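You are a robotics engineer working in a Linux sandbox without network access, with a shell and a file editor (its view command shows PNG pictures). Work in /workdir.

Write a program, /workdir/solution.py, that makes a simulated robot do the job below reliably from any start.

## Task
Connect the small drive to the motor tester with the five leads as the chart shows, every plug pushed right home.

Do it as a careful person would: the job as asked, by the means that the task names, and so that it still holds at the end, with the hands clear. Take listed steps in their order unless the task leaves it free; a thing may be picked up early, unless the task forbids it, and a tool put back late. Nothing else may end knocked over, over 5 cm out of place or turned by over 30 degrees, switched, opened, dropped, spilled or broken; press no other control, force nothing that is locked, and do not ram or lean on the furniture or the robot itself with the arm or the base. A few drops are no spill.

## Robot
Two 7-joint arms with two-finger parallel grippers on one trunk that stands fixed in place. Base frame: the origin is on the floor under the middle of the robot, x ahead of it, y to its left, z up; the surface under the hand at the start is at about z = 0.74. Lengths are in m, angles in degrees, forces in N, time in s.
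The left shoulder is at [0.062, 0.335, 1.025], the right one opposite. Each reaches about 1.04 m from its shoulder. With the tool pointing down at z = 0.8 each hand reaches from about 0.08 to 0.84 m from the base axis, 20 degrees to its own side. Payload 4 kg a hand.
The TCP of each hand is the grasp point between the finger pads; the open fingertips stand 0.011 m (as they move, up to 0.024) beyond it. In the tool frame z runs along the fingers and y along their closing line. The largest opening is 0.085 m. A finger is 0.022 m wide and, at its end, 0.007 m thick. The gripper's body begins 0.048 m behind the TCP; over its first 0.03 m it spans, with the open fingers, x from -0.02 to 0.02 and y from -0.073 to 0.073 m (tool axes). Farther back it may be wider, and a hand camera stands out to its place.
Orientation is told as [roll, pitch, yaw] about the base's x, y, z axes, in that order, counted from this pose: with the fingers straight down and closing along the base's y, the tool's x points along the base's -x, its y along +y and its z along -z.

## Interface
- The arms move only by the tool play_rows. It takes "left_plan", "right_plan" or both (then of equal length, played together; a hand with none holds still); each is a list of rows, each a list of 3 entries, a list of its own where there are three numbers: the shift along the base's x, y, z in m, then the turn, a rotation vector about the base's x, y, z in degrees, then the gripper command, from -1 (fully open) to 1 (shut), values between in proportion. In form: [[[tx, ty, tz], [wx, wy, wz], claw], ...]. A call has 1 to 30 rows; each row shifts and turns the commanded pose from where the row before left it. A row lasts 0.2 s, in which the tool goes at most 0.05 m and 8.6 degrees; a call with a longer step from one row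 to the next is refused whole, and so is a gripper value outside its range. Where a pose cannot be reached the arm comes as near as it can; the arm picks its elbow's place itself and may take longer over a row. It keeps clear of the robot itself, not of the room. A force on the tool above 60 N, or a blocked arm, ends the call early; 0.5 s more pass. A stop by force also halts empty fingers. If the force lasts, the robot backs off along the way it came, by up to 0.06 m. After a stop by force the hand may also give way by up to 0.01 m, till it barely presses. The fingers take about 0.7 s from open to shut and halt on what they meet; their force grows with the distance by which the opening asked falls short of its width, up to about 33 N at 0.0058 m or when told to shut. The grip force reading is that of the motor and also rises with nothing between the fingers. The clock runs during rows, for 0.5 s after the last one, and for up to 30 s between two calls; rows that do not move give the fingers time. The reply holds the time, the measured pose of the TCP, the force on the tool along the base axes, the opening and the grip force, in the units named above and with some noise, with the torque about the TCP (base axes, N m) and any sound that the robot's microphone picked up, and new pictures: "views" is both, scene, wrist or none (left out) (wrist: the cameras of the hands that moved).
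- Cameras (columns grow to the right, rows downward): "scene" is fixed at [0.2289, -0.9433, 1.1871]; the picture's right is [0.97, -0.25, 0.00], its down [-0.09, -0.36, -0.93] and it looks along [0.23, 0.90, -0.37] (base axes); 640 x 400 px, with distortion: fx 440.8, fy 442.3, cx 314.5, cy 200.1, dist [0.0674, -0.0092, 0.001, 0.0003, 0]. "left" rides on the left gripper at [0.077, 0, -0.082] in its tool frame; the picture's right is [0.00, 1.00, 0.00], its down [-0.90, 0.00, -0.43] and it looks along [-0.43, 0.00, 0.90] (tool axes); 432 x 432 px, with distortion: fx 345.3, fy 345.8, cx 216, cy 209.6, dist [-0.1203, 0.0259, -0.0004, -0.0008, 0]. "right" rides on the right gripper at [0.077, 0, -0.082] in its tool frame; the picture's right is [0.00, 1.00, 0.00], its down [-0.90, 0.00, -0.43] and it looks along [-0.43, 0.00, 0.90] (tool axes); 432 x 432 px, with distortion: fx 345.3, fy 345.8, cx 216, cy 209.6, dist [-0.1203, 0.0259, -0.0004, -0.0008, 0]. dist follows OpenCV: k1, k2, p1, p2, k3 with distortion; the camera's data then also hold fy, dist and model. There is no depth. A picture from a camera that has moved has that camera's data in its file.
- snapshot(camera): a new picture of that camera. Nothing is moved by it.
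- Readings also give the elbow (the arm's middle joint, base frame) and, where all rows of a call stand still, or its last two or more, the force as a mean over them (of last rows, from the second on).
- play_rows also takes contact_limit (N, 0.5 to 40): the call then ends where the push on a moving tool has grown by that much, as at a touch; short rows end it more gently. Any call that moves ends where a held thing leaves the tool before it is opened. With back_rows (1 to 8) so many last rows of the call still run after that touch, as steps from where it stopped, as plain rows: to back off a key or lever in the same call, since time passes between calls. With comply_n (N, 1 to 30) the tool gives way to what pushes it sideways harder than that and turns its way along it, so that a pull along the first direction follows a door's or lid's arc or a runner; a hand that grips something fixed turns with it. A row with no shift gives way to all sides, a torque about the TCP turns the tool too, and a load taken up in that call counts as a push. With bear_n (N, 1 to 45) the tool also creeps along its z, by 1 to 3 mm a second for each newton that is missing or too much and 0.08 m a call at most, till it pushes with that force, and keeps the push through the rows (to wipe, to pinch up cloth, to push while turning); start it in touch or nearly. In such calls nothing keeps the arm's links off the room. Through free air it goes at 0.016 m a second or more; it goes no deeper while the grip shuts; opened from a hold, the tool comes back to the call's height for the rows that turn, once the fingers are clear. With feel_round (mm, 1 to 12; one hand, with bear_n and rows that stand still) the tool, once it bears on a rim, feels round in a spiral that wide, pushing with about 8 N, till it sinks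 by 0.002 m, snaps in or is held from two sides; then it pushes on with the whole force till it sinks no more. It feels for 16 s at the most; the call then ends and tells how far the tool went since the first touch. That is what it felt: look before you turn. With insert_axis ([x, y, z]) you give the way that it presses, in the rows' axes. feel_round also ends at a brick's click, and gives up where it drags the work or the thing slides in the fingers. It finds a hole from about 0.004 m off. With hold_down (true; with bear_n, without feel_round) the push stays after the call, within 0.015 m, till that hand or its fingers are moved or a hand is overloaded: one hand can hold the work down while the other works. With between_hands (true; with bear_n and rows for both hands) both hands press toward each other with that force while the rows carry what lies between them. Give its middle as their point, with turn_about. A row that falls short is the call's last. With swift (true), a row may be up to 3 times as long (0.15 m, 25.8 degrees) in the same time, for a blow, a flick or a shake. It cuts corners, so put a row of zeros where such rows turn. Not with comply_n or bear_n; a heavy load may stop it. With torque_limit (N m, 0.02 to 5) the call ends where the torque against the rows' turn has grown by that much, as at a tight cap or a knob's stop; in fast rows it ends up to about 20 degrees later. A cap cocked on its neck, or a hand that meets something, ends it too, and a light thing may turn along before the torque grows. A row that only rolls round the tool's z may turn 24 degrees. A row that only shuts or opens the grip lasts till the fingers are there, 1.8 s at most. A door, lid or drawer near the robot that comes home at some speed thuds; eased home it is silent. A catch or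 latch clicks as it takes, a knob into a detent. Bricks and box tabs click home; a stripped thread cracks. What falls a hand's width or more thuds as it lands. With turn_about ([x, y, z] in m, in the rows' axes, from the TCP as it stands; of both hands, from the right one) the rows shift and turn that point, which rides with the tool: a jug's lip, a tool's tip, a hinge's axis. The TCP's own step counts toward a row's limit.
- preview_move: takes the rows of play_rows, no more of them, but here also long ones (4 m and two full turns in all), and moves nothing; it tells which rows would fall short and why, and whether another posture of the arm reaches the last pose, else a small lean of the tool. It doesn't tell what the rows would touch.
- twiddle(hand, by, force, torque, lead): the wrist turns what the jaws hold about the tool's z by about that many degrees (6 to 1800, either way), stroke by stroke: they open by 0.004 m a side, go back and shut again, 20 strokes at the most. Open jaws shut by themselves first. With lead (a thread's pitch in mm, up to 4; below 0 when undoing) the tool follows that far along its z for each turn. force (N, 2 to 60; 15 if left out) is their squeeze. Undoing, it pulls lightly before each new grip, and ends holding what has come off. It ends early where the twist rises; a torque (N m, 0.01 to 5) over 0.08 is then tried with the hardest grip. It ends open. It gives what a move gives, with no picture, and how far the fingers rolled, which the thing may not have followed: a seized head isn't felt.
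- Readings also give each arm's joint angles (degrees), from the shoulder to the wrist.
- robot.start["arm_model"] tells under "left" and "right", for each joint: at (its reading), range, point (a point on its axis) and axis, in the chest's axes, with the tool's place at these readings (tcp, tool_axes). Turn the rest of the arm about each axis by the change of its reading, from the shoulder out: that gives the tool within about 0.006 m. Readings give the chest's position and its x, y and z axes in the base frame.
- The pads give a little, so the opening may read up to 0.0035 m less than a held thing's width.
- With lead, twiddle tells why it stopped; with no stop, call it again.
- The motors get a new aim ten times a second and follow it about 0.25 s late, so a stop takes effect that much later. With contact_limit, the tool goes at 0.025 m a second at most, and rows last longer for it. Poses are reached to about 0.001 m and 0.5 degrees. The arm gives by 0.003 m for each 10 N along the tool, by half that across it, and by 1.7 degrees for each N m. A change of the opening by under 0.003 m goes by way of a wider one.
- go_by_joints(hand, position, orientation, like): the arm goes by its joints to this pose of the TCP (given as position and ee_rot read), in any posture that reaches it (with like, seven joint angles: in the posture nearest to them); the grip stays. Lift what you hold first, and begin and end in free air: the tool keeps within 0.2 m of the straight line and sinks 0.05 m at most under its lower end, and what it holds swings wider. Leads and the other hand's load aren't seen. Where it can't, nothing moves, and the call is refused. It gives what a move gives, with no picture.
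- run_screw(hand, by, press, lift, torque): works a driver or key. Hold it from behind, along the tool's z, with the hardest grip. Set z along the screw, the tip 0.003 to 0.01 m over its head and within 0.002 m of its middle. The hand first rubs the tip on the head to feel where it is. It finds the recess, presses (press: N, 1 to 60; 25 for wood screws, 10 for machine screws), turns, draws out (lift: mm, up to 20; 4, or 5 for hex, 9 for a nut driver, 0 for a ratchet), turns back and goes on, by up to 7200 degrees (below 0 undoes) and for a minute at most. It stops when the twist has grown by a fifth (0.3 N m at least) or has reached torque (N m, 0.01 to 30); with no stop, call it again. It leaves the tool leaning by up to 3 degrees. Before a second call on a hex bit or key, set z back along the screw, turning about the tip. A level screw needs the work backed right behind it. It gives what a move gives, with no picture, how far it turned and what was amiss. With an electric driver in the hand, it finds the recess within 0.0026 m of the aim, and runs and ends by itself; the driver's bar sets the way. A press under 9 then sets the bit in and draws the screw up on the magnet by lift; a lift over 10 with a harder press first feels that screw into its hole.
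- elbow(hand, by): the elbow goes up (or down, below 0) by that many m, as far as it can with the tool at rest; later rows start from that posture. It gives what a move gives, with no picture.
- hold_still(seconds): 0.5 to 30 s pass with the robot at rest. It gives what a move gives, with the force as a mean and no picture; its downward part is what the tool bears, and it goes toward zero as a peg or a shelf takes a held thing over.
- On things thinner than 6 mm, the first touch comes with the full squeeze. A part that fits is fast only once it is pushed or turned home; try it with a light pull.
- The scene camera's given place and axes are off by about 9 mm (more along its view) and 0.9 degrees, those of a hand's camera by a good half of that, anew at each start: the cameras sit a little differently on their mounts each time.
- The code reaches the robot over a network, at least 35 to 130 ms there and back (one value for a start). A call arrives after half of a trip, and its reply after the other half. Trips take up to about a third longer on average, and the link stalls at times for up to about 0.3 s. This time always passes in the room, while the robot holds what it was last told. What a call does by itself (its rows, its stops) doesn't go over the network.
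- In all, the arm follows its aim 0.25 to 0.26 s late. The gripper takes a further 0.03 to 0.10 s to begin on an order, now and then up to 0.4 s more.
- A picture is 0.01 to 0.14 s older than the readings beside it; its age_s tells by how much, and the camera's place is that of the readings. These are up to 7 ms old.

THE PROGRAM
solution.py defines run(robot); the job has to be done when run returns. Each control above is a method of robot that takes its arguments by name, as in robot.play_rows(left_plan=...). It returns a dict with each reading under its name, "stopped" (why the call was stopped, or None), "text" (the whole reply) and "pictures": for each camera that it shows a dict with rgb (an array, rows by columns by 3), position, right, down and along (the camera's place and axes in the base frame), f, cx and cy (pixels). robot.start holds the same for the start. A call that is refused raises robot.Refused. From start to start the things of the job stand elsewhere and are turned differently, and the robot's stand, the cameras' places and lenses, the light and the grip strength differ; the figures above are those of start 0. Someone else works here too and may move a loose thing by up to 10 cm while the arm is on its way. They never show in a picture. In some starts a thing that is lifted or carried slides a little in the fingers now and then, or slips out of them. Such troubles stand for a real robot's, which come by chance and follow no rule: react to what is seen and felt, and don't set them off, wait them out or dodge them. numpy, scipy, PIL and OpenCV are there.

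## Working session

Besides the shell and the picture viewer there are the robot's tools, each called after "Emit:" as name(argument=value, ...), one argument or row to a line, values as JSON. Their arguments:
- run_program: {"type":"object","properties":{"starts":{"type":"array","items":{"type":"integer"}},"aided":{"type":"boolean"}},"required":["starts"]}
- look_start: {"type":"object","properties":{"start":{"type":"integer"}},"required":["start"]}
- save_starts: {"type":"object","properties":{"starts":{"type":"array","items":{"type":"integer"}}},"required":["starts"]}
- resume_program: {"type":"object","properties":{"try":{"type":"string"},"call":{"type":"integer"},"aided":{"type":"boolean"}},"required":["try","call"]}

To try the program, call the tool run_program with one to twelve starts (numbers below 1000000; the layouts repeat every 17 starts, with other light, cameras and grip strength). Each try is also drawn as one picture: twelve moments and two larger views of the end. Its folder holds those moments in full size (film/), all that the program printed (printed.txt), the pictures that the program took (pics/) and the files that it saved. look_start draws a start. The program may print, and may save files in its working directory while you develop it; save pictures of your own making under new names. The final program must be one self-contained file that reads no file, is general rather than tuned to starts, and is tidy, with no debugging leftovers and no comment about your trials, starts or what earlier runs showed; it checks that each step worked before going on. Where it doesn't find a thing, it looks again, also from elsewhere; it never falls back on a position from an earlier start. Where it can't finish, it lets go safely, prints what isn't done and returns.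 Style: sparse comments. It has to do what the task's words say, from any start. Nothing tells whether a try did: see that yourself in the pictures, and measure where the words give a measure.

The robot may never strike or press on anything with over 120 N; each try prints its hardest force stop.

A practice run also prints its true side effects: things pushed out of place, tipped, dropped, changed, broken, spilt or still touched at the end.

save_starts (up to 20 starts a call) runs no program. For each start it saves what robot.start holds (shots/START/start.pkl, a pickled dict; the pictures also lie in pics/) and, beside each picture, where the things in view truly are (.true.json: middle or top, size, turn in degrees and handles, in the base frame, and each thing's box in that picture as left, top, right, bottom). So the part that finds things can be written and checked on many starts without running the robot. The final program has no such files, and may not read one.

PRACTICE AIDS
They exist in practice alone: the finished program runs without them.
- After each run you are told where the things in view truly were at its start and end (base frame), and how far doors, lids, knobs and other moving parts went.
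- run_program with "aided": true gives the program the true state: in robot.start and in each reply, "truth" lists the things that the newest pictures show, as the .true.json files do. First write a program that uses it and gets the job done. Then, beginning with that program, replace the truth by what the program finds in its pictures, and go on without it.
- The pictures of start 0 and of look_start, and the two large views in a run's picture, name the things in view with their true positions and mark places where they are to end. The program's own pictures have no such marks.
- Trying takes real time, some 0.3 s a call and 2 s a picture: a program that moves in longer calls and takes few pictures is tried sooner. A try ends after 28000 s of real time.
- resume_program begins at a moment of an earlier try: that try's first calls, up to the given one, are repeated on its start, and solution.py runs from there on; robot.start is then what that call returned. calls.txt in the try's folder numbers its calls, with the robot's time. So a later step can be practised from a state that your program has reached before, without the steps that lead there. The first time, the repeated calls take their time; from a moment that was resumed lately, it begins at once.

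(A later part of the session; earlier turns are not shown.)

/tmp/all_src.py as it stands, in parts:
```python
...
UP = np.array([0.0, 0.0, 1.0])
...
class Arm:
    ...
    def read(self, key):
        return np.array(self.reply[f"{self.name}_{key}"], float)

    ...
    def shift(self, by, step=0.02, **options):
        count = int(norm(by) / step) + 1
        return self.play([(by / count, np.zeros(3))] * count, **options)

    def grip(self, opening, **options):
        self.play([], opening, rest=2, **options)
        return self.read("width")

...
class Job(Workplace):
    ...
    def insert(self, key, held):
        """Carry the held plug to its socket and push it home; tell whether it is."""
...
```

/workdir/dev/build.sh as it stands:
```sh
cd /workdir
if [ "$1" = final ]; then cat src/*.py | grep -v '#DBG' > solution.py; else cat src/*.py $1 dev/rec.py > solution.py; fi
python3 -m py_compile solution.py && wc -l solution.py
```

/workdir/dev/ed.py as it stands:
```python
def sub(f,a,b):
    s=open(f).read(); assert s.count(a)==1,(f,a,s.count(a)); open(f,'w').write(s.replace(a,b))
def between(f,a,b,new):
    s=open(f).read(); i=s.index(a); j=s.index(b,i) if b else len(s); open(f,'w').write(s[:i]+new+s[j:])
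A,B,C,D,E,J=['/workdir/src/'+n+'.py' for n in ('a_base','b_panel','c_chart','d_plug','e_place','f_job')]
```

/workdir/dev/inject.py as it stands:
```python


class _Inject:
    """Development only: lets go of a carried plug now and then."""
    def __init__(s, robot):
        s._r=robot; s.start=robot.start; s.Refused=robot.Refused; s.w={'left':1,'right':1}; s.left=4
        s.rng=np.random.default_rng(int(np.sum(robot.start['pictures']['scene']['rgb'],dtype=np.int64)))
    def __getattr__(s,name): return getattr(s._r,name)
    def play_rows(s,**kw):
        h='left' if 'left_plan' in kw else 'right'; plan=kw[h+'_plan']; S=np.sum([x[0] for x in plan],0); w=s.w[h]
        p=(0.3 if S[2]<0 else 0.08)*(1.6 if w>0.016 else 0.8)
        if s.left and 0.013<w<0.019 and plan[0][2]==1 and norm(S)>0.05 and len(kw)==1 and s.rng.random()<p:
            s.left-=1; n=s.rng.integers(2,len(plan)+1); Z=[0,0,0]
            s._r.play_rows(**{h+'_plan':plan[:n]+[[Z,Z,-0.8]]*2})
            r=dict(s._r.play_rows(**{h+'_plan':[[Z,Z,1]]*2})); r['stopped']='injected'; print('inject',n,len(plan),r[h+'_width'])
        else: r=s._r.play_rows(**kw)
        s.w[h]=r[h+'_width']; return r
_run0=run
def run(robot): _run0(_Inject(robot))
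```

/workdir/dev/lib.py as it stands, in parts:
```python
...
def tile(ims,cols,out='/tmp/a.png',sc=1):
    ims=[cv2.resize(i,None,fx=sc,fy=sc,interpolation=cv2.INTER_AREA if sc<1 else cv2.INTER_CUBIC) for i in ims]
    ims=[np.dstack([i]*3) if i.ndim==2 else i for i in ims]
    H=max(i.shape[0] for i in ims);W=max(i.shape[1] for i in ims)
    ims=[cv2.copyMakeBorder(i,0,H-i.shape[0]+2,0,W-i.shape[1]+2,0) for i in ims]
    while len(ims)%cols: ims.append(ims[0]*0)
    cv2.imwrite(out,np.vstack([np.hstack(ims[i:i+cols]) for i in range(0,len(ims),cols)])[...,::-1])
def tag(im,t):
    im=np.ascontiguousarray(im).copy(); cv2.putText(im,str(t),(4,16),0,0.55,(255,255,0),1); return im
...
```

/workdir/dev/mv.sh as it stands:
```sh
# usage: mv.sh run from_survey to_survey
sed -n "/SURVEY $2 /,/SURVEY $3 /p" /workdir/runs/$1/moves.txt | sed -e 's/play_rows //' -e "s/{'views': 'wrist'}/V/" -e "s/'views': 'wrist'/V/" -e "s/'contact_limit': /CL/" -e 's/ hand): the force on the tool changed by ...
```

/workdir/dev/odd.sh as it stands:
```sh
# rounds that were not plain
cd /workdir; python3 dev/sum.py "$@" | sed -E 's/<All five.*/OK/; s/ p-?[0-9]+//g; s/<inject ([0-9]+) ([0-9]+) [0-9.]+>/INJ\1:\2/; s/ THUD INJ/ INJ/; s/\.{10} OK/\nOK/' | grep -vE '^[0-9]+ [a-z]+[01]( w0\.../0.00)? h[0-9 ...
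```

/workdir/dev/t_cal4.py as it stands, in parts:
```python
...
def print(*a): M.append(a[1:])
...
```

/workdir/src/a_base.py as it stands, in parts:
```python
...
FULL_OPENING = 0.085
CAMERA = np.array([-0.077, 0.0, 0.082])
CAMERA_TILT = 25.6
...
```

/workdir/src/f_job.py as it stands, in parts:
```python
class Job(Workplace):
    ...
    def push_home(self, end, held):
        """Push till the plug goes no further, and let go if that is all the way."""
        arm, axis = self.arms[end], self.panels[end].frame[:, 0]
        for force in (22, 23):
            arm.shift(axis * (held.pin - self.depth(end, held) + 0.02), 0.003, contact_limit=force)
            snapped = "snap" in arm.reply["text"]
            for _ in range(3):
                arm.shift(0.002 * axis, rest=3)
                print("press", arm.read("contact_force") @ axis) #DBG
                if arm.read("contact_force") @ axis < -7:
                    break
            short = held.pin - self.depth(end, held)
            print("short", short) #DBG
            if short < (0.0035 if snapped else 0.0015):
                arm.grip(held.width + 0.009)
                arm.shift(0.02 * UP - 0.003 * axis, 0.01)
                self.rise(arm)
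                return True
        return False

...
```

View /tmp/a.png

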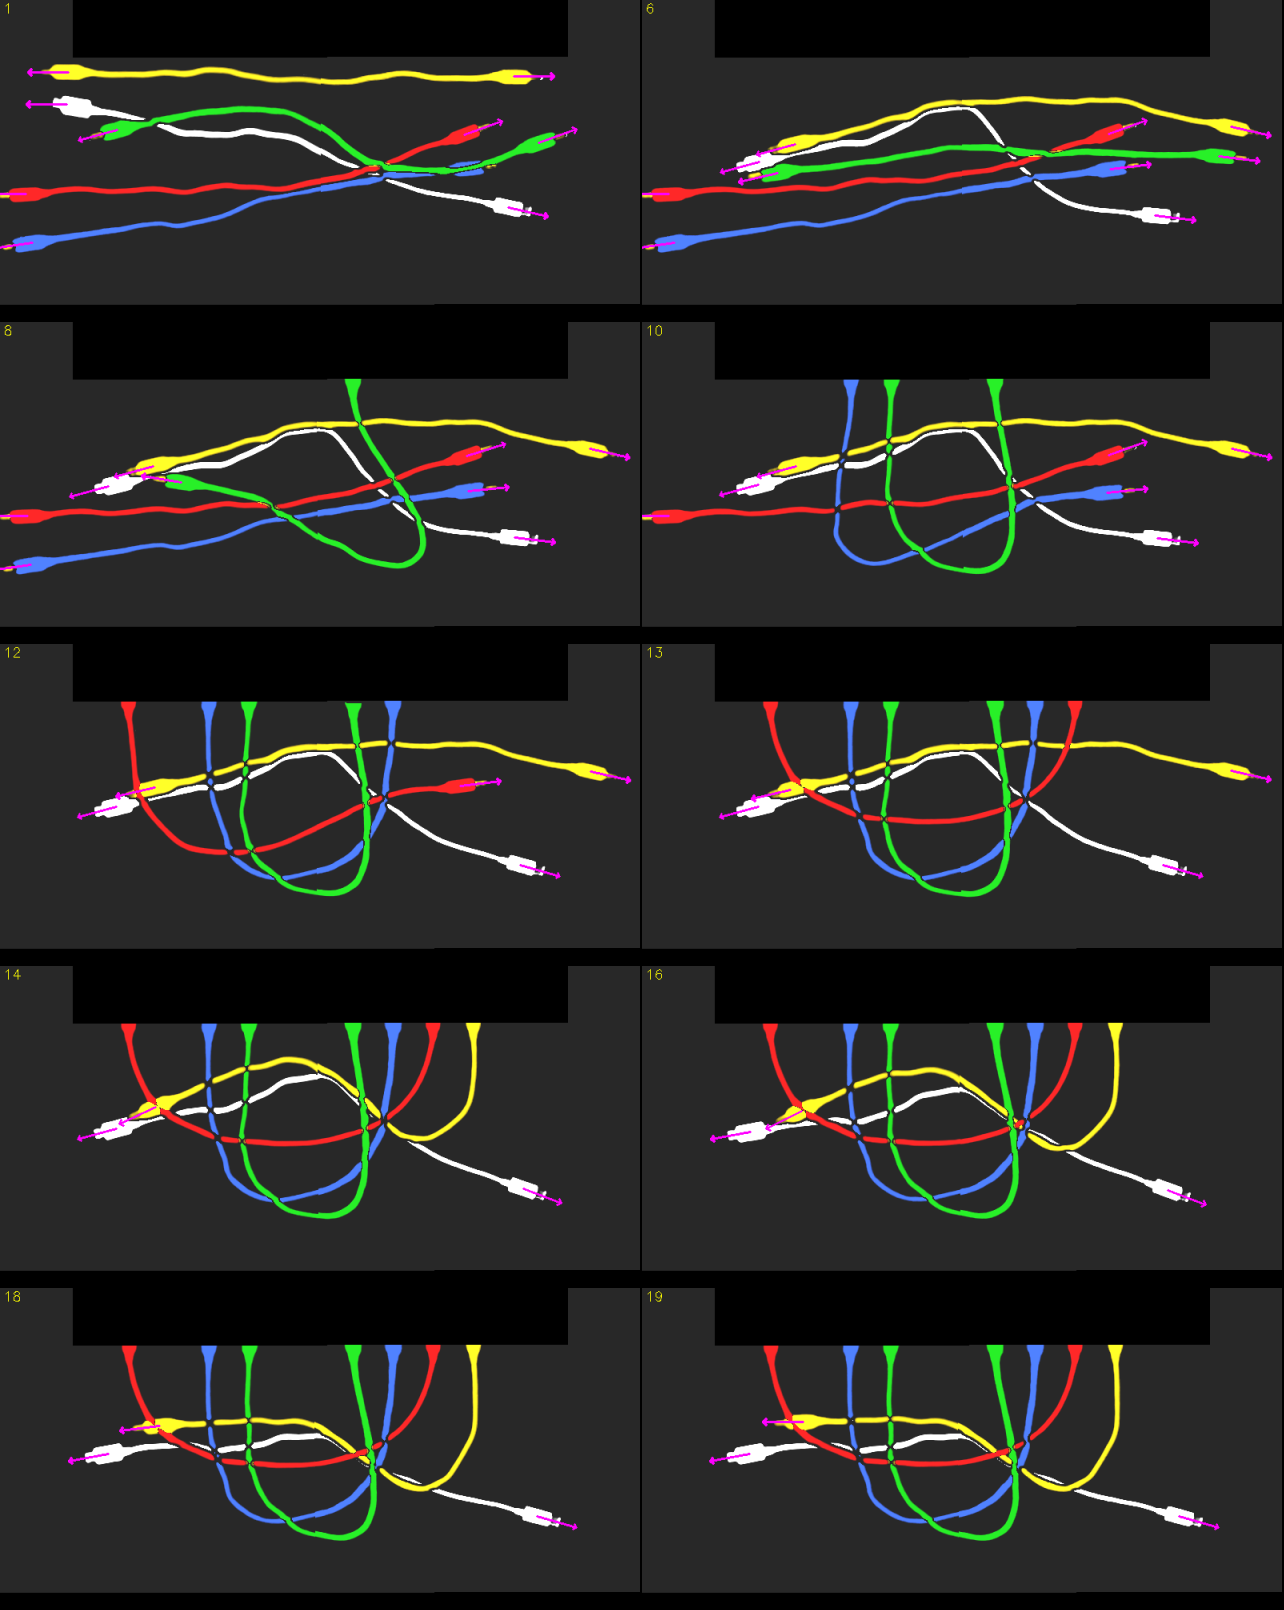

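```bash
cd /workdir && sh dev/mv.sh 013_start60 3 4 200 | tail -18; python3 - <<'EOF'
import re,glob,numpy as np
R=[]
for run in sorted(glob.glob('runs/013*'))+sorted(glob.glob('runs/010*')):
    L=open(run+'/moves.txt').read().split('\n')
    for i,l in enumerate(L):
        if l.startswith('>>> short'):
            rows=[x for x in L[i-3:i] if not x.startswith('>>>')][-1:]+L[i+1:i+4]
            try: v=[[eval(m) for m in re.findall(r'\[[-0-9., ]+\]',x.split('} ')[-1])[:3]] for x in rows]; v=np.array(v)
            except Exception: continue
            R.append([v[0,2,0],v[1,2,0],v[2,2,0],(v[1,0,0]-v[0,0,0])*1000,(v[2,0,0]-v[0,0,0])*1000,(v[3,0,0]-v[0,0,0])*1000,v[0,1,1]])
R=np.array(R); np.set_printoptions(precision=1,suppress=True)
print(len(R)); print('F before, after open, after 2cm; dx after open, 2cm, rise; pitch'); print(np.percentile(R,[0,2,10,50,90,98,100],axis=0))
EOF
```

```text
>>> hold 0.6944444444444444 was [ 0.0027  0.     -0.0185] 0.0 [err [-0.9  0.  -0.8] dyaw 0.1 pitch 0.2 tilt 90] now [err [ 0.7  0.7 -1.6] dyaw -0.2 pitch -0.9 tilt 90]
>>> slid px 2.3
50 131.7 (1) {CL4} r [0.5668, -0.2095, 0.8159] [0.0, 0.2, 0.0] [0.4, 0.5, -0.1] 0.0151 
51 133.5 (3) {CL6} r [0.5772, -0.2095, 0.8146] [-0.2, 0.7, 0.1] [-1.6, -2.4, 1.4] 0.0148 
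>>> depth 0.006228073526437761
52 136.1 (4) {CL22} r [0.5903, -0.2094, 0.8134] [-0.5, 1.8, 0.2] [-0.8, -1.3, -1.6] 0.0149 ['heard: snap', 'row 10 (right touch']
53 137.6 (2)  r [0.5901, -0.2094, 0.8131] [-0.1, 1.3, 0.1] [-4.8, -3.3, -1.3] 0.0149 
>>> press -4.804647505097013
54 139.0 (1)  r [0.5902, -0.2095, 0.8132] [-0.1, 1.4, 0.1] [-7.9, -3.5, 0.1] 0.0149 
>>> press -7.904926380564435
>>> short -0.000991798815528945
55 140.7 (2)  r [0.5902, -0.2094, 0.8133] [-0.1, 1.5, 0.1] [-0.2, 0.4, -0.2] 0.0239 
56 141.9 (1)  r [0.5919, -0.2088, 0.8343] [0.0, 0.8, 0.1] [-0.2, 0.6, -1.0] 0.0239 
57 143.0 (1)  r [0.5902, -0.2086, 0.8811] [0.0, 0.6, 0.2] [0.6, 0.1, 0.3] 0.0239 
58 145.8 (2)  r [0.4207, -0.3899, 1.1492] [0.1, 3.1, -2.8] [0.2, -0.2, -0.3] 0.0848 
59 snapshot None (1)  ['taken']
60 snapshot None (1)  ['taken']
>>> SURVEY 4 edge 0.316 missing []  
242
F before, after open, after 2cm; dx after open, 2cm, rise; pitch
[[-28.4 -32.8 -28.6  -0.1  -1.1  -1.7 -14.8]
 [-12.1  -1.   -1.   -0.1  -0.5  -0.8   0. ]
 [-10.8  -0.7  -0.6   0.    0.5   0.2   0.7]
 [ -8.9  -0.1   0.    0.    1.6   1.3   1.5]
 [ -7.4   0.7   0.7   0.1   2.6   2.7   3.5]
 [ -7.    1.    1.    0.1   3.8   4.1   5.4]
 [ -6.    1.4   1.3   1.8   4.2  13.7   8.6]]
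```

```bash
cd /workdir && grep -c "inspect: nothing" runs/0{09,10,12,13}*/moves.txt | grep -v ':0'; python3 - <<'EOF'
exec(open('dev/ed.py').read())
sub(J,'''                print("press", arm.read("contact_force") @ axis) #DBG
                if arm.read("contact_force") @ axis < -7:
                    break
''','''                push = -arm.read("contact_force") @ axis
                print("press", -push) #DBG
                if push > 7:
                    break
''')
sub(J,'''                arm.grip(held.width + 0.009)
                arm.shift(0.02 * UP - 0.003 * axis, 0.01)
''','''                arm.shift(-push * WRIST_GIVE * axis)
                arm.grip(held.width + 0.009)
                arm.shift(0.02 * UP, 0.01)
''')
sub(A,'''CAMERA = np''','''WRIST_GIVE = 0.0004
CAMERA = np''')
EOF
sh dev/build.sh dev/inject.py
```

```text
runs/009_start4/moves.txt:1
runs/010_start14/moves.txt:1
1345 solution.py
```

Emit:
run_program(
  starts=[71,73,77,78,79,80,82,83,86,89,91,101],
  aided=true,
)

```text
start 71: the program ran to its end; ended at 683 s after 347 calls; force stops 0; side effects: none; picture: runs/014_start71/film.png
truly, at the start (base frame, m): blue lead middle [0.424, -0.189, 0.743]; blue plug middle [0.387, 0.091, 0.747], turned 8.0 degrees; blue plug middle [0.461, -0.469, 0.747], turned -172.0 degrees; white lead middle [0.434, -0.01, 0.744]; white plug middle [0.433, 0.27, 0.747], turned 1.0 degrees; white plug middle [0.415, -0.288, 0.748], turned 168.0 degrees; red lead middle [0.586, -0.214, 0.743]; red plug middle [0.637, 0.063, 0.747], turned -2.0 degrees; red plug middle [0.529, -0.489, 0.747], turned 170.0 degrees; green lead middle [0.573, 0.006, 0.744]; green plug middle [0.538, 0.284, 0.747], turned 8.0 degrees; green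 plug middle [0.643, -0.263, 0.747], turned -167.0 degrees; yellow lead middle [0.568, -0.005, 0.744]; yellow plug middle [0.597, 0.274, 0.747], turned -6.0 degrees; yellow plug middle [0.585, -0.283, 0.748], turned -170.0 degrees
truly, at the end (base frame, m): blue lead middle [0.512, -0.103, 0.773]; blue plug middle [0.646, 0.05, 0.796], turned -90.0 degrees; blue plug middle [0.646, -0.205, 0.796], turned -90.0 degrees; white lead middle [0.523, -0.161, 0.777]; white plug middle [0.643, -0.04, 0.796], turned -90.0 degrees; white plug middle [0.644, -0.34, 0.796], turned -90.0 degrees; red lead middle [0.555, -0.075, 0.768]; red plug middle [0.645, 0.14, 0.796], turned -90.0 degrees; red plug middle [0.646, -0.25, 0.796], turned -90.0 degrees; green lead middle [0.51, -0.114, 0.767]; green plug middle [0.646, 0.005, 0.796], turned -90.0 degrees; green plug middle [0.646, -0.16, 0.796], turned -90.0 degrees; yellow lead middle [0.551, -0.11, 0.775]; yellow plug middle [0.646, 0.095, 0.796], turned 90.0 degrees; yellow plug middle [0.646, -0.295, 0.796], turned -96.0 degrees
All five leads are connected as the chart shows, and every plug is home.

start 73: the program ran to its end; ended at 653 s after 333 calls; force stops 0; side effects: none; picture: runs/014_start73/film.png
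truly, at the start (base frame, m): blue lead middle [0.337, -0.039, 0.743]; blue plug middle [0.343, 0.243, 0.747], turned -1.0 degrees; blue plug middle [0.332, -0.321, 0.747], turned 179.0 degrees; white lead middle [0.403, -0.04, 0.743]; white plug middle [0.403, 0.239, 0.747], turned 0.0 degrees; white plug middle [0.404, -0.32, 0.747], turned -180.0 degrees; red lead middle [0.535, -0.196, 0.743]; red plug middle [0.573, 0.082, 0.747], turned -1.0 degrees; red plug middle [0.487, -0.473, 0.747], turned 174.0 degrees; green lead middle [0.522, -0.092, 0.746]; green plug middle [0.484, 0.184, 0.747], turned -7.0 degrees; green plug middle [0.588, -0.363, 0.747], turned -173.0 degrees; yellow lead middle [0.486, 0.013, 0.745]; yellow plug middle [0.498, 0.293, 0.747], turned -178.0 degrees; yellow plug middle [0.521, -0.254, 0.753], turned 30.0 degrees
truly, at the end (base frame, m): blue lead middle [0.458, -0.076, 0.769]; blue plug middle [0.596, 0.05, 0.796], turned -90.0 degrees; blue plug middle [0.596, -0.205, 0.796], turned -90.0 degrees; white lead middle [0.485, -0.164, 0.764]; white plug middle [0.593, -0.04, 0.796], turned -90.0 degrees; white plug middle [0.594, -0.34, 0.796], turned -90.0 degrees; red lead middle [0.497, -0.068, 0.763]; red plug middle [0.596, 0.14, 0.796], turned -90.0 degrees; red plug middle [0.596, -0.25, 0.796], turned -90.0 degrees; green lead middle [0.465, -0.113, 0.765]; green plug middle [0.596, 0.005, 0.796], turned -90.0 degrees; green plug middle [0.596, -0.16, 0.796], turned -62.0 degrees; yellow lead middle [0.49, -0.099, 0.778]; yellow plug middle [0.596, 0.095, 0.796], turned 109.0 degrees; yellow plug middle [0.596, -0.295, 0.796], turned 90.0 degrees
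All five leads are connected as the chart shows, and every plug is home.

start 77: the program ran to its end; ended at 546 s after 283 calls; force stops 0; side effects: none; picture: runs/014_start77/film.png
truly, at the start (base frame, m): blue lead middle [0.351, -0.096, 0.743]; blue plug middle [0.353, 0.186, 0.747], turned 0.0 degrees; blue plug middle [0.35, -0.378, 0.747], turned 180.0 degrees; white lead middle [0.407, -0.143, 0.743]; white plug middle [0.402, 0.137, 0.747], turned 1.0 degrees; white plug middle [0.412, -0.422, 0.747], turned -179.0 degrees; red lead middle [0.452, -0.037, 0.743]; red plug middle [0.481, 0.244, 0.747], turned -6.0 degrees; red plug middle [0.424, -0.317, 0.747], turned 174.0 degrees; green lead middle [0.49, -0.185, 0.743]; green plug middle [0.49, 0.097, 0.747], turned 0.0 degrees; green plug middle [0.489, -0.467, 0.747], turned 180.0 degrees; yellow lead middle [0.593, -0.113, 0.743]; yellow plug middle [0.587, 0.169, 0.747], turned 1.0 degrees; yellow plug middle [0.598, -0.395, 0.747], turned -179.0 degrees
truly, at the end (base frame, m): blue lead middle [0.458, -0.121, 0.77]; blue plug middle [0.596, 0.0, 0.796], turned -90.0 degrees; blue plug middle [0.596, -0.255, 0.796], turned -90.0 degrees; white lead middle [0.464, -0.238, 0.771]; white plug middle [0.593, -0.09, 0.796], turned -90.0 degrees; white plug middle [0.594, -0.39, 0.796], turned -90.0 degrees; red lead middle [0.49, -0.105, 0.768]; red plug middle [0.596, 0.09, 0.796], turned -90.0 degrees; red plug middle [0.596, -0.3, 0.796], turned -90.0 degrees; green lead middle [0.456, -0.151, 0.767]; green plug middle [0.596, -0.045, 0.796], turned 129.0 degrees; green plug middle [0.596, -0.21, 0.796], turned -90.0 degrees; yellow lead middle [0.491, -0.149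, 0.766]; yellow plug middle [0.596, 0.045, 0.796], turned -90.0 degrees; yellow plug middle [0.596, -0.345, 0.796], turned -89.0 degrees
All five leads are connected as the chart shows, and every plug is home.

start 78: the program ran to its end; ended at 540 s after 294 calls; force stops 0; side effects: none; picture: runs/014_start78/film.png
truly, at the start (base frame, m): blue lead middle [0.336, 0.074, 0.745]; blue plug middle [0.343, 0.356, 0.747], turned 0.0 degrees; blue plug middle [0.335, -0.207, 0.747], turned -171.0 degrees; white lead middle [0.36, -0.036, 0.743]; white plug middle [0.325, 0.235, 0.747], turned -4.0 degrees; white plug middle [0.399, -0.311, 0.747], turned -173.0 degrees; red lead middle [0.44, 0.1, 0.743]; red plug middle [0.425, 0.382, 0.747], turned 3.0 degrees; red plug middle [0.456, -0.181, 0.747], turned -177.0 degrees; green lead middle [0.501, 0.063, 0.743]; green plug middle [0.495, 0.345, 0.747], turned 1.0 degrees; green plug middle [0.508, -0.219, 0.747], turned -179.0 degrees; yellow lead middle [0.565, 0.098, 0.743]; yellow plug middle [0.56, 0.38, 0.747], turned 1.0 degrees; yellow plug middle [0.571, -0.184, 0.747], turned -179.0 degrees
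truly, at the end (base frame, m): blue lead middle [0.457, 0.022, 0.77]; blue plug middle [0.596, 0.15, 0.796], turned -90.0 degrees; blue plug middle [0.596, -0.105, 0.796], turned -89.0 degrees; white lead middle [0.464, -0.086, 0.773]; white plug middle [0.593, 0.06, 0.796], turned -90.0 degrees; white plug middle [0.594, -0.24, 0.796], turned -90.0 degrees; red lead middle [0.491, 0.045, 0.767]; red plug middle [0.596, 0.24, 0.796], turned -90.0 degrees; red plug middle [0.596, -0.15, 0.796], turned -90.0 degrees; green lead middle [0.452, 0.025, 0.765]; green plug middle [0.596, 0.105, 0.796], turned -90.0 degrees; green plug middle [0.596, -0.06, 0.796], turned -89.0 degrees; yellow lead middle [0.493, -0.001, 0.765]; yellow plug middle [0.596, 0.195, 0.796], turned -90.0 degrees; yellow plug middle [0.596, -0.195, 0.796], turned -90.0 degrees
All five leads are connected as the chart shows, and every plug is home.

start 79: the program ran to its end; ended at 674 s after 354 calls; force stops 1, the hardest at 84 N; side effects: none; picture: runs/014_start79/film.png
truly, at the start (base frame, m): blue lead middle [0.328, -0.027, 0.743]; blue plug middle [0.326, 0.255, 0.747], turned 0.0 degrees; blue plug middle [0.33, -0.309, 0.747], turned -180.0 degrees; white lead middle [0.421, 0.0, 0.743]; white plug middle [0.431, 0.279, 0.747], turned -2.0 degrees; white plug middle [0.411, -0.28, 0.747], turned 178.0 degrees; red lead middle [0.402, 0.087, 0.743]; red plug middle [0.427, 0.368, 0.747], turned -6.0 degrees; red plug middle [0.38, -0.195, 0.747], turned 175.0 degrees; green lead middle [0.537, -0.131, 0.743]; green plug middle [0.496, 0.148, 0.747], turned 8.0 degrees; green plug middle [0.578, -0.409, 0.747], turned -174.0 degrees; yellow lead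 middle [0.547, 0.015, 0.744]; yellow plug middle [0.559, 0.297, 0.747], turned -3.0 degrees; yellow plug middle [0.509, -0.263, 0.748], turned 163.0 degrees
truly, at the end (base frame, m): blue lead middle [0.459, -0.034, 0.769]; blue plug middle [0.596, 0.1, 0.796], turned -90.0 degrees; blue plug middle [0.596, -0.155, 0.796], turned -90.0 degrees; white lead middle [0.465, -0.136, 0.771]; white plug middle [0.593, 0.01, 0.796], turned -90.0 degrees; white plug middle [0.594, -0.29, 0.796], turned -90.0 degrees; red lead middle [0.535, 0.011, 0.792]; red plug middle [0.596, 0.19, 0.796], turned -90.0 degrees; red plug middle [0.595, -0.2, 0.796], turned -90.0 degrees; green lead middle [0.497, -0.065, 0.769]; green plug middle [0.596, 0.055, 0.796], turned 90.0 degrees; green plug middle [0.596, -0.11, 0.796], turned -90.0 degrees; yellow lead middle [0.492, -0.051, 0.767]; yellow plug middle [0.596, 0.145, 0.796], turned 41.0 degrees; yellow plug middle [0.596, -0.245, 0.796], turned -90.0 degrees
All five leads are connected as the chart shows, and every plug is home.

start 80: the program ran to its end; ended at 697 s after 357 calls; force stops 0; side effects: none; picture: runs/014_start80/film.png
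truly, at the start (base frame, m): blue lead middle [0.321, -0.05, 0.743]; blue plug middle [0.324, 0.232, 0.747], turned -1.0 degrees; blue plug middle [0.318, -0.332, 0.747], turned 179.0 degrees; white lead middle [0.344, -0.131, 0.743]; white plug middle [0.352, 0.148, 0.747], turned -2.0 degrees; white plug middle [0.336, -0.41, 0.747], turned 178.0 degrees; red lead middle [0.392, 0.051, 0.743]; red plug middle [0.392, 0.333, 0.747], turned 0.0 degrees; red plug middle [0.393, -0.231, 0.747], turned -180.0 degrees; green lead middle [0.487, -0.063, 0.743]; green plug middle [0.443, 0.214, 0.747], turned 10.0 degrees; green plug middle [0.546, -0.337, 0.747], turned -173.0 degrees; yellow lead middle [0.536, 0.054, 0.744]; yellow plug middle [0.59, 0.331, 0.747], turned -12.0 degrees; yellow plug middle [0.462, -0.217, 0.748], turned 160.0 degrees
truly, at the end (base frame, m): blue lead middle [0.407, -0.033, 0.772]; blue plug middle [0.546, 0.1, 0.796], turned -90.0 degrees; blue plug middle [0.546, -0.155, 0.796], turned -90.0 degrees; white lead middle [0.417, -0.139, 0.765]; white plug middle [0.543, 0.01, 0.797], turned -90.0 degrees; white plug middle [0.544, -0.29, 0.796], turned -90.0 degrees; red lead middle [0.442, -0.004, 0.765]; red plug middle [0.546, 0.19, 0.796], turned -90.0 degrees; red plug middle [0.546, -0.2, 0.796], turned -90.0 degrees; green lead middle [0.402, -0.031, 0.77]; green plug middle [0.546, 0.055, 0.796], turned 125.0 degrees; green plug middle [0.546, -0.11, 0.796], turned -90.0 degrees; yellow lead middle [0.444, -0.042, 0.772]; yellow plug middle [0.545, 0.145, 0.796], turned -90.0 degrees; yellow plug middle [0.546, -0.244, 0.796], turned -64.0 degrees
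All five leads are connected as the chart shows, and every plug is home.

start 82: the program ran to its end; ended at 1267 s after 621 calls; force stops 0; side effects: none; picture: runs/014_start82/film.png
truly, at the start (base frame, m): blue lead middle [0.284, 0.023, 0.743]; blue plug middle [0.27, 0.304, 0.747], turned 3.0 degrees; blue plug middle [0.298, -0.259, 0.747], turned -177.0 degrees; white lead middle [0.424, -0.055, 0.744]; white plug middle [0.469, 0.22, 0.748], turned -15.0 degrees; white plug middle [0.387, -0.332, 0.747], turned 172.0 degrees; red lead middle [0.39, 0.108, 0.743]; red plug middle [0.392, 0.39, 0.747], turned 0.0 degrees; red plug middle [0.388, -0.174, 0.747], turned 180.0 degrees; green lead middle [0.545, -0.117, 0.743]; green plug middle [0.547, 0.165, 0.747], turned -1.0 degrees; green plug middle [0.542, -0.399, 0.747], turned 179.0 degrees; yellow lead middle [0.458, 0.02, 0.743]; yellow plug middle [0.451, 0.301, 0.747], turned -6.0 degrees; yellow plug middle [0.466, -0.261, 0.747], turned -179.0 degrees
truly, at the end (base frame, m): blue lead middle [0.409, 0.027, 0.771]; blue plug middle [0.546, 0.15, 0.796], turned -90.0 degrees; blue plug middle [0.546, -0.105, 0.796], turned -90.0 degrees; white lead middle [0.409, -0.082, 0.759]; white plug middle [0.543, 0.061, 0.796], turned -91.0 degrees; white plug middle [0.301, -0.282, 0.751], turned 23.0 degrees; red lead middle [0.445, 0.033, 0.764]; red plug middle [0.546, 0.24, 0.796], turned -89.0 degrees; red plug middle [0.546, -0.15, 0.796], turned -90.0 degrees; green lead middle [0.435, -0.021, 0.77]; green plug middle [0.546, 0.105, 0.796], turned 91.0 degrees; green plug middle [0.546, -0.06, 0.796], turned -90.0 degrees; yellow lead middle [0.444, 0.003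, 0.766]; yellow plug middle [0.546, 0.195, 0.796], turned -90.0 degrees; yellow plug middle [0.546, -0.195, 0.796], turned -89.0 degrees
Not finished: too many attempts failed. Not plugged in: white at the drive.

start 83: the program ran to its end; ended at 912 s after 445 calls; force stops 0; side effects: none; picture: runs/014_start83/film.png
truly, at the start (base frame, m): blue lead middle [0.474, -0.011, 0.744]; blue plug middle [0.426, 0.266, 0.747], turned 10.0 degrees; blue plug middle [0.519, -0.289, 0.748], turned -175.0 degrees; white lead middle [0.54, -0.066, 0.743]; white plug middle [0.596, 0.206, 0.747], turned -10.0 degrees; white plug middle [0.47, -0.335, 0.747], turned 168.0 degrees; red lead middle [0.505, -0.009, 0.745]; red plug middle [0.487, 0.271, 0.747], turned 4.0 degrees; red plug middle [0.562, -0.283, 0.747], turned -159.0 degrees; green lead middle [0.556, -0.112, 0.75]; green plug middle [0.566, 0.158, 0.748], turned 14.0 degrees; green plug middle [0.551, -0.377, 0.749], turned -151.0 degrees; yellow lead middle [0.637, -0.063, 0.743]; yellow plug middle [0.64, 0.219, 0.747], turned -1.0 degrees; yellow plug middle [0.633, -0.345, 0.747], turned 179.0 degrees
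truly, at the end (base frame, m): blue lead middle [0.517, -0.105, 0.768]; blue plug middle [0.646, 0.05, 0.796], turned -90.0 degrees; blue plug middle [0.646, -0.205, 0.796], turned -90.0 degrees; white lead middle [0.53, -0.165, 0.765]; white plug middle [0.643, -0.04, 0.796], turned -91.0 degrees; white plug middle [0.643, -0.339, 0.796], turned -91.0 degrees; red lead middle [0.608, -0.029, 0.788]; red plug middle [0.646, 0.14, 0.796], turned -89.0 degrees; red plug middle [0.646, -0.249, 0.796], turned 8.0 degrees; green lead middle [0.506, -0.111, 0.769]; green plug middle [0.646, 0.005, 0.796], turned -90.0 degrees; green plug middle [0.646, -0.16, 0.796], turned -90.0 degrees; yellow lead middle [0.54, -0.103, 0.766]; yellow plug middle [0.646, 0.095, 0.796], turned -90.0 degrees; yellow plug middle [0.646, -0.295, 0.796], turned -90.0 degrees
All five leads are connected as the chart shows, and every plug is home.

start 86: the program ran to its end; ended at 666 s after 347 calls; force stops 0; side effects: none; picture: runs/014_start86/film.png
truly, at the start (base frame, m): blue lead middle [0.323, -0.088, 0.743]; blue plug middle [0.31, 0.193, 0.747], turned 1.0 degrees; blue plug middle [0.339, -0.37, 0.747], turned -177.0 degrees; white lead middle [0.291, 0.027, 0.743]; white plug middle [0.303, 0.307, 0.747], turned -3.0 degrees; white plug middle [0.279, -0.252, 0.747], turned 178.0 degrees; red lead middle [0.468, 0.104, 0.743]; red plug middle [0.424, 0.382, 0.747], turned 4.0 degrees; red plug middle [0.516, -0.174, 0.747], turned -171.0 degrees; green lead middle [0.444, 0.007, 0.744]; green plug middle [0.505, 0.277, 0.747], turned -28.0 degrees; green plug middle [0.435, -0.274, 0.747], turned 179.0 degrees; yellow lead middle [0.523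, -0.068, 0.743]; yellow plug middle [0.517, 0.214, 0.747], turned 1.0 degrees; yellow plug middle [0.529, -0.35, 0.747], turned -179.0 degrees
truly, at the end (base frame, m): blue lead middle [0.41, 0.032, 0.765]; blue plug middle [0.546, 0.15, 0.796], turned -90.0 degrees; blue plug middle [0.546, -0.105, 0.796], turned -90.0 degrees; white lead middle [0.417, -0.088, 0.764]; white plug middle [0.543, 0.06, 0.796], turned -90.0 degrees; white plug middle [0.543, -0.24, 0.796], turned -90.0 degrees; red lead middle [0.438, 0.047, 0.765]; red plug middle [0.546, 0.24, 0.796], turned -89.0 degrees; red plug middle [0.546, -0.15, 0.796], turned -90.0 degrees; green lead middle [0.422, 0.046, 0.767]; green plug middle [0.546, 0.105, 0.796], turned -91.0 degrees; green plug middle [0.546, -0.06, 0.796], turned -90.0 degrees; yellow lead middle [0.442, 0.0, 0.765]; yellow plug middle [0.546, 0.195, 0.796], turned -90.0 degrees; yellow plug middle [0.546, -0.195, 0.796], turned -90.0 degrees
All five leads are connected as the chart shows, and every plug is home.

start 89: the program ran to its end; ended at 886 s after 433 calls; force stops 0; side effects: none; picture: runs/014_start89/film.png
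truly, at the start (base frame, m): blue lead middle [0.24, 0.005, 0.743]; blue plug middle [0.234, 0.286, 0.747], turned 1.0 degrees; blue plug middle [0.245, -0.277, 0.747], turned -179.0 degrees; white lead middle [0.31, 0.163, 0.743]; white plug middle [0.3, 0.442, 0.747], turned 2.0 degrees; white plug middle [0.32, -0.117, 0.747], turned -178.0 degrees; red lead middle [0.44, -0.052, 0.743]; red plug middle [0.465, 0.229, 0.747], turned -5.0 degrees; red plug middle [0.419, -0.332, 0.747], turned 176.0 degrees; green lead middle [0.449, -0.043, 0.744]; green plug middle [0.403, 0.235, 0.747], turned 7.0 degrees; green plug middle [0.49, -0.322, 0.747], turned -175.0 degrees; yellow lead middle [0.38, 0.089, 0.743]; yellow plug middle [0.389, 0.371, 0.747], turned -2.0 degrees; yellow plug middle [0.371, -0.192, 0.747], turned 178.0 degrees; ear defenders middle [0.765, 0.54, 0.781], turned -78.0 degrees
truly, at the end (base frame, m): blue lead middle [0.361, 0.084, 0.766]; blue plug middle [0.496, 0.2, 0.796], turned -91.0 degrees; blue plug middle [0.496, -0.055, 0.796], turned -91.0 degrees; white lead middle [0.372, -0.05, 0.777]; white plug middle [0.493, 0.11, 0.796], turned -90.0 degrees; white plug middle [0.493, -0.19, 0.796], turned -90.0 degrees; red lead middle [0.393, 0.094, 0.764]; red plug middle [0.496, 0.29, 0.796], turned -90.0 degrees; red plug middle [0.496, -0.1, 0.796], turned -90.0 degrees; green lead middle [0.36, 0.089, 0.764]; green plug middle [0.496, 0.155, 0.796], turned -91.0 degrees; green plug middle [0.496, -0.01, 0.796], turned -90.0 degrees; yellow lead middle [0.392, 0.049, 0.765]; yellow plug middle [0.496, 0.245, 0.796], turned -90.0 degrees; yellow plug middle [0.496, -0.145, 0.796], turned -90.0 degrees
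All five leads are connected as the chart shows, and every plug is home.

start 91: the program ran to its end; ended at 1348 s after 643 calls; force stops 0; side effects: none; picture: runs/014_start91/film.png
truly, at the start (base frame, m): blue lead middle [0.334, 0.004, 0.743]; blue plug middle [0.322, 0.286, 0.747], turned 2.0 degrees; blue plug middle [0.346, -0.278, 0.747], turned -178.0 degrees; white lead middle [0.542, -0.092, 0.744]; white plug middle [0.585, 0.181, 0.747], turned 3.0 degrees; white plug middle [0.469, -0.36, 0.747], turned 169.0 degrees; red lead middle [0.514, 0.132, 0.746]; red plug middle [0.508, 0.412, 0.747], turned -5.0 degrees; red plug middle [0.574, -0.142, 0.748], turned -170.0 degrees; green lead middle [0.517, 0.08, 0.743]; green plug middle [0.584, 0.352, 0.747], turned -8.0 degrees; green plug middle [0.483, -0.191, 0.747], turned -170.0 degrees; yellow lead middle [0.52, 0.071, 0.747]; yellow plug middle [0.484, 0.35, 0.747], turned 5.0 degrees; yellow plug middle [0.554, -0.205, 0.748], turned 176.0 degrees
truly, at the end (base frame, m): blue lead middle [0.458, 0.076, 0.773]; blue plug middle [0.596, 0.2, 0.796], turned -90.0 degrees; blue plug middle [0.596, -0.055, 0.796], turned -90.0 degrees; white lead middle [0.464, -0.066, 0.756]; white plug middle [0.524, 0.174, 0.747], turned -29.0 degrees; white plug middle [0.593, -0.19, 0.796], turned -90.0 degrees; red lead middle [0.494, 0.093, 0.766]; red plug middle [0.596, 0.29, 0.796], turned -89.0 degrees; red plug middle [0.596, -0.1, 0.796], turned -91.0 degrees; green lead middle [0.451, 0.061, 0.766]; green plug middle [0.596, 0.155, 0.796], turned -90.0 degrees; green plug middle [0.596, -0.01, 0.796], turned -90.0 degrees; yellow lead middle [0.493, 0.037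, 0.768]; yellow plug middle [0.595, 0.245, 0.796], turned -90.0 degrees; yellow plug middle [0.596, -0.145, 0.796], turned -91.0 degrees
Not finished: too many attempts failed. Not plugged in: white at the tester.

start 101: the program ran to its end; ended at 837 s after 424 calls; force stops 0; side effects: none; picture: runs/014_start101/film.png
truly, at the start (base frame, m): blue lead middle [0.391, 0.088, 0.743]; blue plug middle [0.439, 0.366, 0.747], turned -10.0 degrees; blue plug middle [0.343, -0.19, 0.747], turned 170.0 degrees; white lead middle [0.484, 0.1, 0.743]; white plug middle [0.492, 0.372, 0.747], turned 15.0 degrees; white plug middle [0.468, -0.17, 0.747], turned -165.0 degrees; red lead middle [0.511, -0.105, 0.743]; red plug middle [0.592, 0.165, 0.747], turned -16.0 degrees; red plug middle [0.448, -0.379, 0.747], turned 173.0 degrees; green lead middle [0.472, -0.049, 0.746]; green plug middle [0.465, 0.232, 0.747], turned -7.0 degrees; green plug middle [0.501, -0.329, 0.747], turned -178.0 degrees; yellow lead middle [0.556, 0.079, 0.745]; yellow plug middle [0.593, 0.359, 0.747], turned -7.0 degrees; yellow plug middle [0.516, -0.2, 0.747], turned 172.0 degrees
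truly, at the end (base frame, m): blue lead middle [0.474, -0.014, 0.767]; blue plug middle [0.596, 0.15, 0.796], turned -90.0 degrees; blue plug middle [0.596, -0.105, 0.796], turned -90.0 degrees; white lead middle [0.473, -0.068, 0.765]; white plug middle [0.593, 0.06, 0.796], turned -90.0 degrees; white plug middle [0.593, -0.24, 0.796], turned -90.0 degrees; red lead middle [0.497, 0.032, 0.77]; red plug middle [0.596, 0.24, 0.796], turned 91.0 degrees; red plug middle [0.596, -0.15, 0.796], turned -90.0 degrees; green lead middle [0.488, -0.029, 0.771]; green plug middle [0.596, 0.105, 0.796], turned -89.0 degrees; green plug middle [0.596, -0.06, 0.796], turned -90.0 degrees; yellow lead middle [0.49, 0.001, 0.766]; yellow plug middle [0.596, 0.195, 0.796], turned -90.0 degrees; yellow plug middle [0.596, -0.195, 0.796], turned 89.0 degrees
All five leads are connected as the chart shows, and every plug is home.
```

```bash
cd /workdir && sh dev/odd.sh runs/014*
```

```text
== runs/014_start101 | 1 red0 DRAG 2.9 | 3 green1 INJ2:5 <pick failed -0.0009 0.0075 0.0 0.8098> | 7 white0 INJ4:5 <pick failed 0.0015 0.0071 0.0 0.8576> | 9 red0 w0.23/0.26 <ahead 0.0450> h0.70/3.0 d6.2 * s-1.9 | 13 white1 INJ13:16 | 14 white1 h0.57/3.8 d5.0 s7.2 s-1.8.. cginf. cwinf | 16 white1 h0.59/3.2 d4.4 s6.3 s-8.8.. cginf. cwinf | 18 white1 INJ4:9 | OK | 
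== runs/014_start71 | 2 red0 DRAG 2.0 | 4 green0 INJ4:5 <pick failed 0.0012 0.0071 0.0 0.8565> | 6 red1 INJ9:12 | 11 yellow0 INJ8:12 | 12 yellow0 DRAG 2.0 | 13 yellow0 h0.77/10.9 d6.8 * s-2.1 | 16 blue0 INJ4:16 | OK | 
== runs/014_start73 | 3 green1 INJ3:5 <pick failed 9.5506e-05 0.0064 0.0 0.8345> | 4 green1 INJ2:5 <pick failed -0.0006 0.0070 0.0 0.8107> | 5 white0 INJ14:16 | 7 yellow0 INJ6:14 | OK | 
== runs/014_start77 | 10 white1 INJ2:13 | 13 blue1 h0.73/8.7 d6.5 * s-1.5.... cw0.7..... OK | 
== runs/014_start78 | 5 yellow1 INJ5:5 <pick failed -0.0002 0.0061 0.0 0.8807> | 10 blue0 INJ4:15 | OK | 
== runs/014_start79 | 1 green1 h0.69/4.4 d0.5 d11.2 s2.7 * s0.7 | 3 yellow0 INJ11:14 | 4 red0 INJ12:13 | 10 yellow1 INJ7:15 | 12 yellow0 DRAG 7.0 cr1.7 s-1.5 cyinf.. cwinf | 13 miss white 0 | 16 white0 INJ5:5 <pick failed 0.0015 0.0060 0.0003 0.88> | 18 white1 h0.68/3.4 d6.2 * s0.2..... cr0.7.... OK | 
== runs/014_start80 | 2 yellow0 DRAG 7.4 | 3 yellow0 DRAG 2.0 | 4 yellow0 INJ2:15 | 5 miss green 0 | 6 miss green 0 | 7 miss  BAD green 0 0.4491 0.1633 0.7469 yellow0 h0.76/4.7 d6.6 * s-0.9 | 13 white0 INJ5:14 | 14 white1 INJ6:14 | 15 miss white 0 | 16 white0 w0.06/0.00 INJ4:9 | 17 white0 DRAG 2.2 | OK | 
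== runs/014_start82 | 2 green0 DRAG 2.1 | 6 green0 <pick failed 0.0006 0.0012 0.0116 0.7758> | 7 green0 DRAG 4.3 | 13 white1 INJ13:16 | 15 white1 h0.57/3.0 d2.6 d2.8 h0.57/1.4 d5.0 s-12.5... cbinf cwinf | 17 white1 h0.64/20.1 INJ4:14 | 18 white1 h0.66/2.7 d2.6 d2.9 h0.63/1.7 d4.7 s-11.5... cbinf cwinf | 20 white1 h0.62/4.1 d2.6 d2.9 h0.58/2.1 d4.8 s-0.2... cbinf cwinf | 22 white1 INJ2:30 | 23 white1 h0.54/14.1 | 26 white1 <pick failed -0.0008 0.0071 0.0207 0.7672> | 28 white1 <pick failed 0.0026 0.0080 0.0218 0.7683> | 29 white1 <pick failed 0.0006 0.0074 0.0218 0.7695> | 30 white1 <pick failed -0.0012 0.0077 0.022 0.7687> | 32 white1 <pick failed 0.0006 0.0072 0.0221 0.77> | 33 white1 <pick failed 0.0013 0.0076 0.0221 0.7689> | 34 white1 <pick failed -0.0011 0.0076 0.0218 0.769> | 36 white1 <pick failed -0.0001 0.0082 0.0218 0.7676> <Not finished: too many attempts failed. Not plugged in: white at the d> | 
== runs/014_start83 | 1 miss blue 1 | 2 miss blue 1 | 3 miss  BAD blue 1  0.5094 -0.2025  0.7472 white0 DRAG 2.8 | 5 yellow0 DRAG 3.6 | 7 green0 DRAG 2.7 | 10 red1 INJ11:13 | 11 red1 DRAG 2.0 | 13 blue0 INJ11:15 | 14 blue0 DRAG 5.0 | 21 yellow0 w0.14/0.00 INJ12:16 | 22 yellow0 DRAG 3.7 | 23 yellow0 w0.05/0.12 | 24 yellow0 DRAG 6.4 | 25 yellow0 w0.03/0.17 | 26 yellow0 DRAG 5.7 | 27 yellow0 w0.17/0.00 INJ2:5 <pick failed -0.0001 0.0026 0.0 0.8133> | 28 yellow0 w0.03/0.02 h0.66/3.5 d5.8 s4.0 s3.0 h0.67/2.8 d6.9 s1.9 s1.6 h0.65/0.4 d4.9 s1.7 s1.2. cy4.0 s4.9 * s0.2........ | OK | 
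== runs/014_start86 | 3 red1 DRAG 2.5 | 6 green0 INJ4:14 | 11 green1 INJ5:5 <pick failed -8.6620e-05 0.0062 0.0 0.8796> | 13 white1 w0.10/0.00 INJ3:12 | 15 blue1 INJ4:5 <pick failed 0.0002 0.0065 0.0001 0.8575> | OK | 
== runs/014_start89 | 7 red0 DRAG 2.9 | 13 red0 INJ9:14 | 16 yellow0 INJ3:5 <pick failed -0.0003 0.0066 0.0 0.833> | 21 white0 INJ8:18 | 22 white0 INJ7:13 | 23 white0 DRAG 2.8 | 25 white1 h0.64/11.3 | OK | 
== runs/014_start91 | 1 yellow1 DRAG 3.6 | 4 miss  BAD white 0 0.5934 0.1819 0.7471 white0 DRAG 1.2 | 6 red0 DRAG 2.6 | 12 miss  BAD white 0 0.5084 0.1789 0.7471 white1 INJ4:14 | 14 white0 w0.06/0.00 | 15 miss  BAD white 0 0.5344 0.1969 0.7471 white0 DRAG 10.3 | 16 white0 DRAG 7.0 | 17 miss white 0 | 18 miss white 0 | 19 miss white 0 | 20 miss  BAD white 0 0.4544 0.7039 0.7471 blue1 h0.81/3.3 d7.9 * s-1.7 | 21 miss white 0 | 22 miss white 0 | 23 miss white 0 | 24 miss  BAD white 0 0.4534 0.7039 0.7471 blue0 h0.75/3.5 d7.0 * s-1.0 | 25 white0 DRAG 6.5 | 26 miss white 0 | 27 miss white 0 | 28 miss white 0 | 29 miss  BAD white 0 0.4494 0.7029 0.7471 white0 REACH | 30 miss white 0 | 31 miss white 0 | 32 miss white 0 | 33 miss  BAD white 0 0.4534 0.7029 0.7471 white0 REACH <inspect: nothing> | 34 miss white 0 | 35 miss white 0 | 36 miss white 0 | 37 miss  BAD white 0 0.4564 0.7029 0.7471 white0 REACH | 38 miss white 0 | 39 miss white 0 | 40 miss white 0 | 41 miss  BAD white 0 0.4464 0.7029 0.7471 white0 DRAG 2.7 | 42 miss white 0 | 43 miss white 0 | 44 miss white 0 | 45 miss  BAD white 0 0.4474 0.6999 0.7471 white0 | 46 miss white 0 | 47 miss white 0 | 48 miss  BAD white 0 0.5374 0.1749 0.7471 white0 DRAG 8.8 | 49 miss white 0 | 50 miss white 0 | 51 miss white 0 | 52 miss  BAD white 0 0.4374 0.7009 0.7471 white0 | 53 miss white 0 | 54 miss white 0 | 55 miss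 white 0 | 56 miss  BAD white 0 0.4304 0.7029 0.7471 white0 REACH | 57 miss white 0 | 58 miss white 0 | 59 miss white 0 | 60 m
```

```bash
cd /workdir && sh dev/mv.sh 014_start79 12 13 330 | head -30; python3 - <<'EOF'
import sys; sys.path.insert(0,'dev')
from lib import *
tile([tag(cv2.imread(f'runs/014_start{s}/map{n:02d}.png')[60:460,300:1100,::-1],f'{s} {n}') for s,n in [(79,12),(79,13)]+[(91,k) for k in (4,5,8,12,14,15,16,17)]],2,sc=0.8)
EOF
```

```text
>>> SURVEY 12 edge 0.314 missing []  
>>> next ('yellow', 0) [0.5107 0.2181 0.7472] 90
>>> drag ('yellow', 0) [0.5107 0.2181 0.7472] cost 7.044287227094173 [0.5159 0.1444 0.7692] 0 0.10173724409327727 [-0.1  0.   0. ]
219 434.7 (7)  l [0.5136, 0.1425, 0.8832] [-0.1, 0.2, -0.1] [-0.2, 0.1, 0.4] 0.0003 
220 436.1 (2)  l [0.5161, 0.1456, 0.7965] [-0.1, -0.2, 0.4] [0.4, -0.7, 0.6] 0.0003 
221 439.2 (5) {CL2.5} l [0.5181, 0.1462, 0.7686] [0.3, -0.3, -0.1] [0.3, 0.2, 1.4] 0.0003 ['row 11 (left touch']
222 442.5 (15) {'bear_n': 4, CL7} l [0.4618, 0.1445, 0.7688] [-0.2, -0.3, -0.2] [1.4, -1.0, 0.1] 0.0003 ['row 9 (left touch']
223 443.4 (4)  l [0.4709, 0.1457, 0.7688] [-0.1, -0.3, -0.1] [0.9, 0.2, 1.0] 0.0003 
224 445.0 (6)  l [0.4772, 0.145, 0.8755] [-0.5, -0.8, -0.1] [12.9, -0.6, -12.3] 0.0003 
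225 446.2 (3)  l [0.4999, 0.1293, 0.9368] [-9.7, -7.5, 0.5] [19.5, -3.3, -30.8] 0.0415 ['stops so far: 1, the hardest at 84 N', 'row 4 (left hand): the force on the tool passed its limit at 84 N (the readings are from after the ']
226 snapshot None (1)  ['taken']
227 snapshot None (2)  ['taken']
228 449.2 (10) V l [0.5786, 0.1196, 0.9604] [2.5, 1.1, 0.7] [-0.5, 1.0, 0.5] 0.0853 ['stops so far: 1, the hardest at 84 N']
229 451.1 (3) V l [0.5828, 0.0778, 0.9509] [0.0, 0.0, 0.1] [0.1, 1.2, 1.0] 0.0853 ['stops so far: 1, the hardest at 84 N']
>>> check ('red', 0) 0.001692389883015197
230 453.1 (2)  l [0.5867, 0.1883, 0.8801] [0.2, 0.0, 0.2] [0.1, -0.5, 0.0] 0.024 ['stops so far: 1, the hardest at 84 N']
231 456.3 (3) {CL5} l [0.5886, 0.1916, 0.8139] [0.2, 0.0, 0.2] [0.1, -0.1, 0.1] 0.024 ['stops so far: 1, the hardest at 84 N']
232 457.6 (2)  l [0.5881, 0.1904, 0.814] [-0.3, 0.2, -0.1] [-1.2, -3.2, -0.3] 0.0159 ['stops so far: 1, the hardest at 84 N']
233 459.4 (5) {CL22} l [0.5905, 0.1905, 0.8145] [-0.4, 0.6, -0.3] [-0.7, -1.5, 1.4] 0.0157 ['stops so far: 1, the hardest at 84 N', 'row 6 (left touch']
234 460.8 (4)  l [0.5904, 0.1903, 0.8144] [-0.2, 0.4, -0.1] [-5.4, -3.5, -0.1] 0.0157 ['stops so far: 1, the hardest at 84 N']
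>>> press -5.406206258403355
235 462.3 (2)  l [0.5905, 0.1903, 0.8144] [-0.2, 0.5, -0.1] [-5.4, -2.8, 0.1] 0.0157 ['stops so far: 1, the hardest at 84 N']
>>> press -5.404963304139581
236 463.7 (3)  l [0.5906, 0.1904, 0.8145] [-0.2, 0.7, -0.2] [-9.6, -2.9, 2.2] 0.0157 ['stops so far: 1, the hardest at 84 N']
>>> press -9.605134247877892
>>> short -0.0014771349221577197
237 464.5 (1)  l [0.5905, 0.1903, 0.8144] [-0.2, 0.5, 0.0] [-3.8, -2.1, -0.2] 0.0157 ['stops so far: 1, the hardest at 84 N']
238 466.2 (2)  l [0.5905, 0.1903, 0.8144] [-0.2, 0.5, -0.1] [-0.7, -0.4, -0.2] 0.0242 ['stops so far: 1, the hardest at 84 N']
239 467.4 (1)  l [0.5931, 0.192, 0.8362] [-0.4, 0.0, -0.1] [-0.2, 0.0, -0.2] 0.0242 ['stops so far: 1, the hardest at 84 N']
240 468.5 (1)  l [0.5934, 0.1918, 0.8781] [-0.4, 0.1, -0.1] [-1.3, -0.6, -0.7] 0.0242 ['stops so far: 1, the hardest at 84 N']
```

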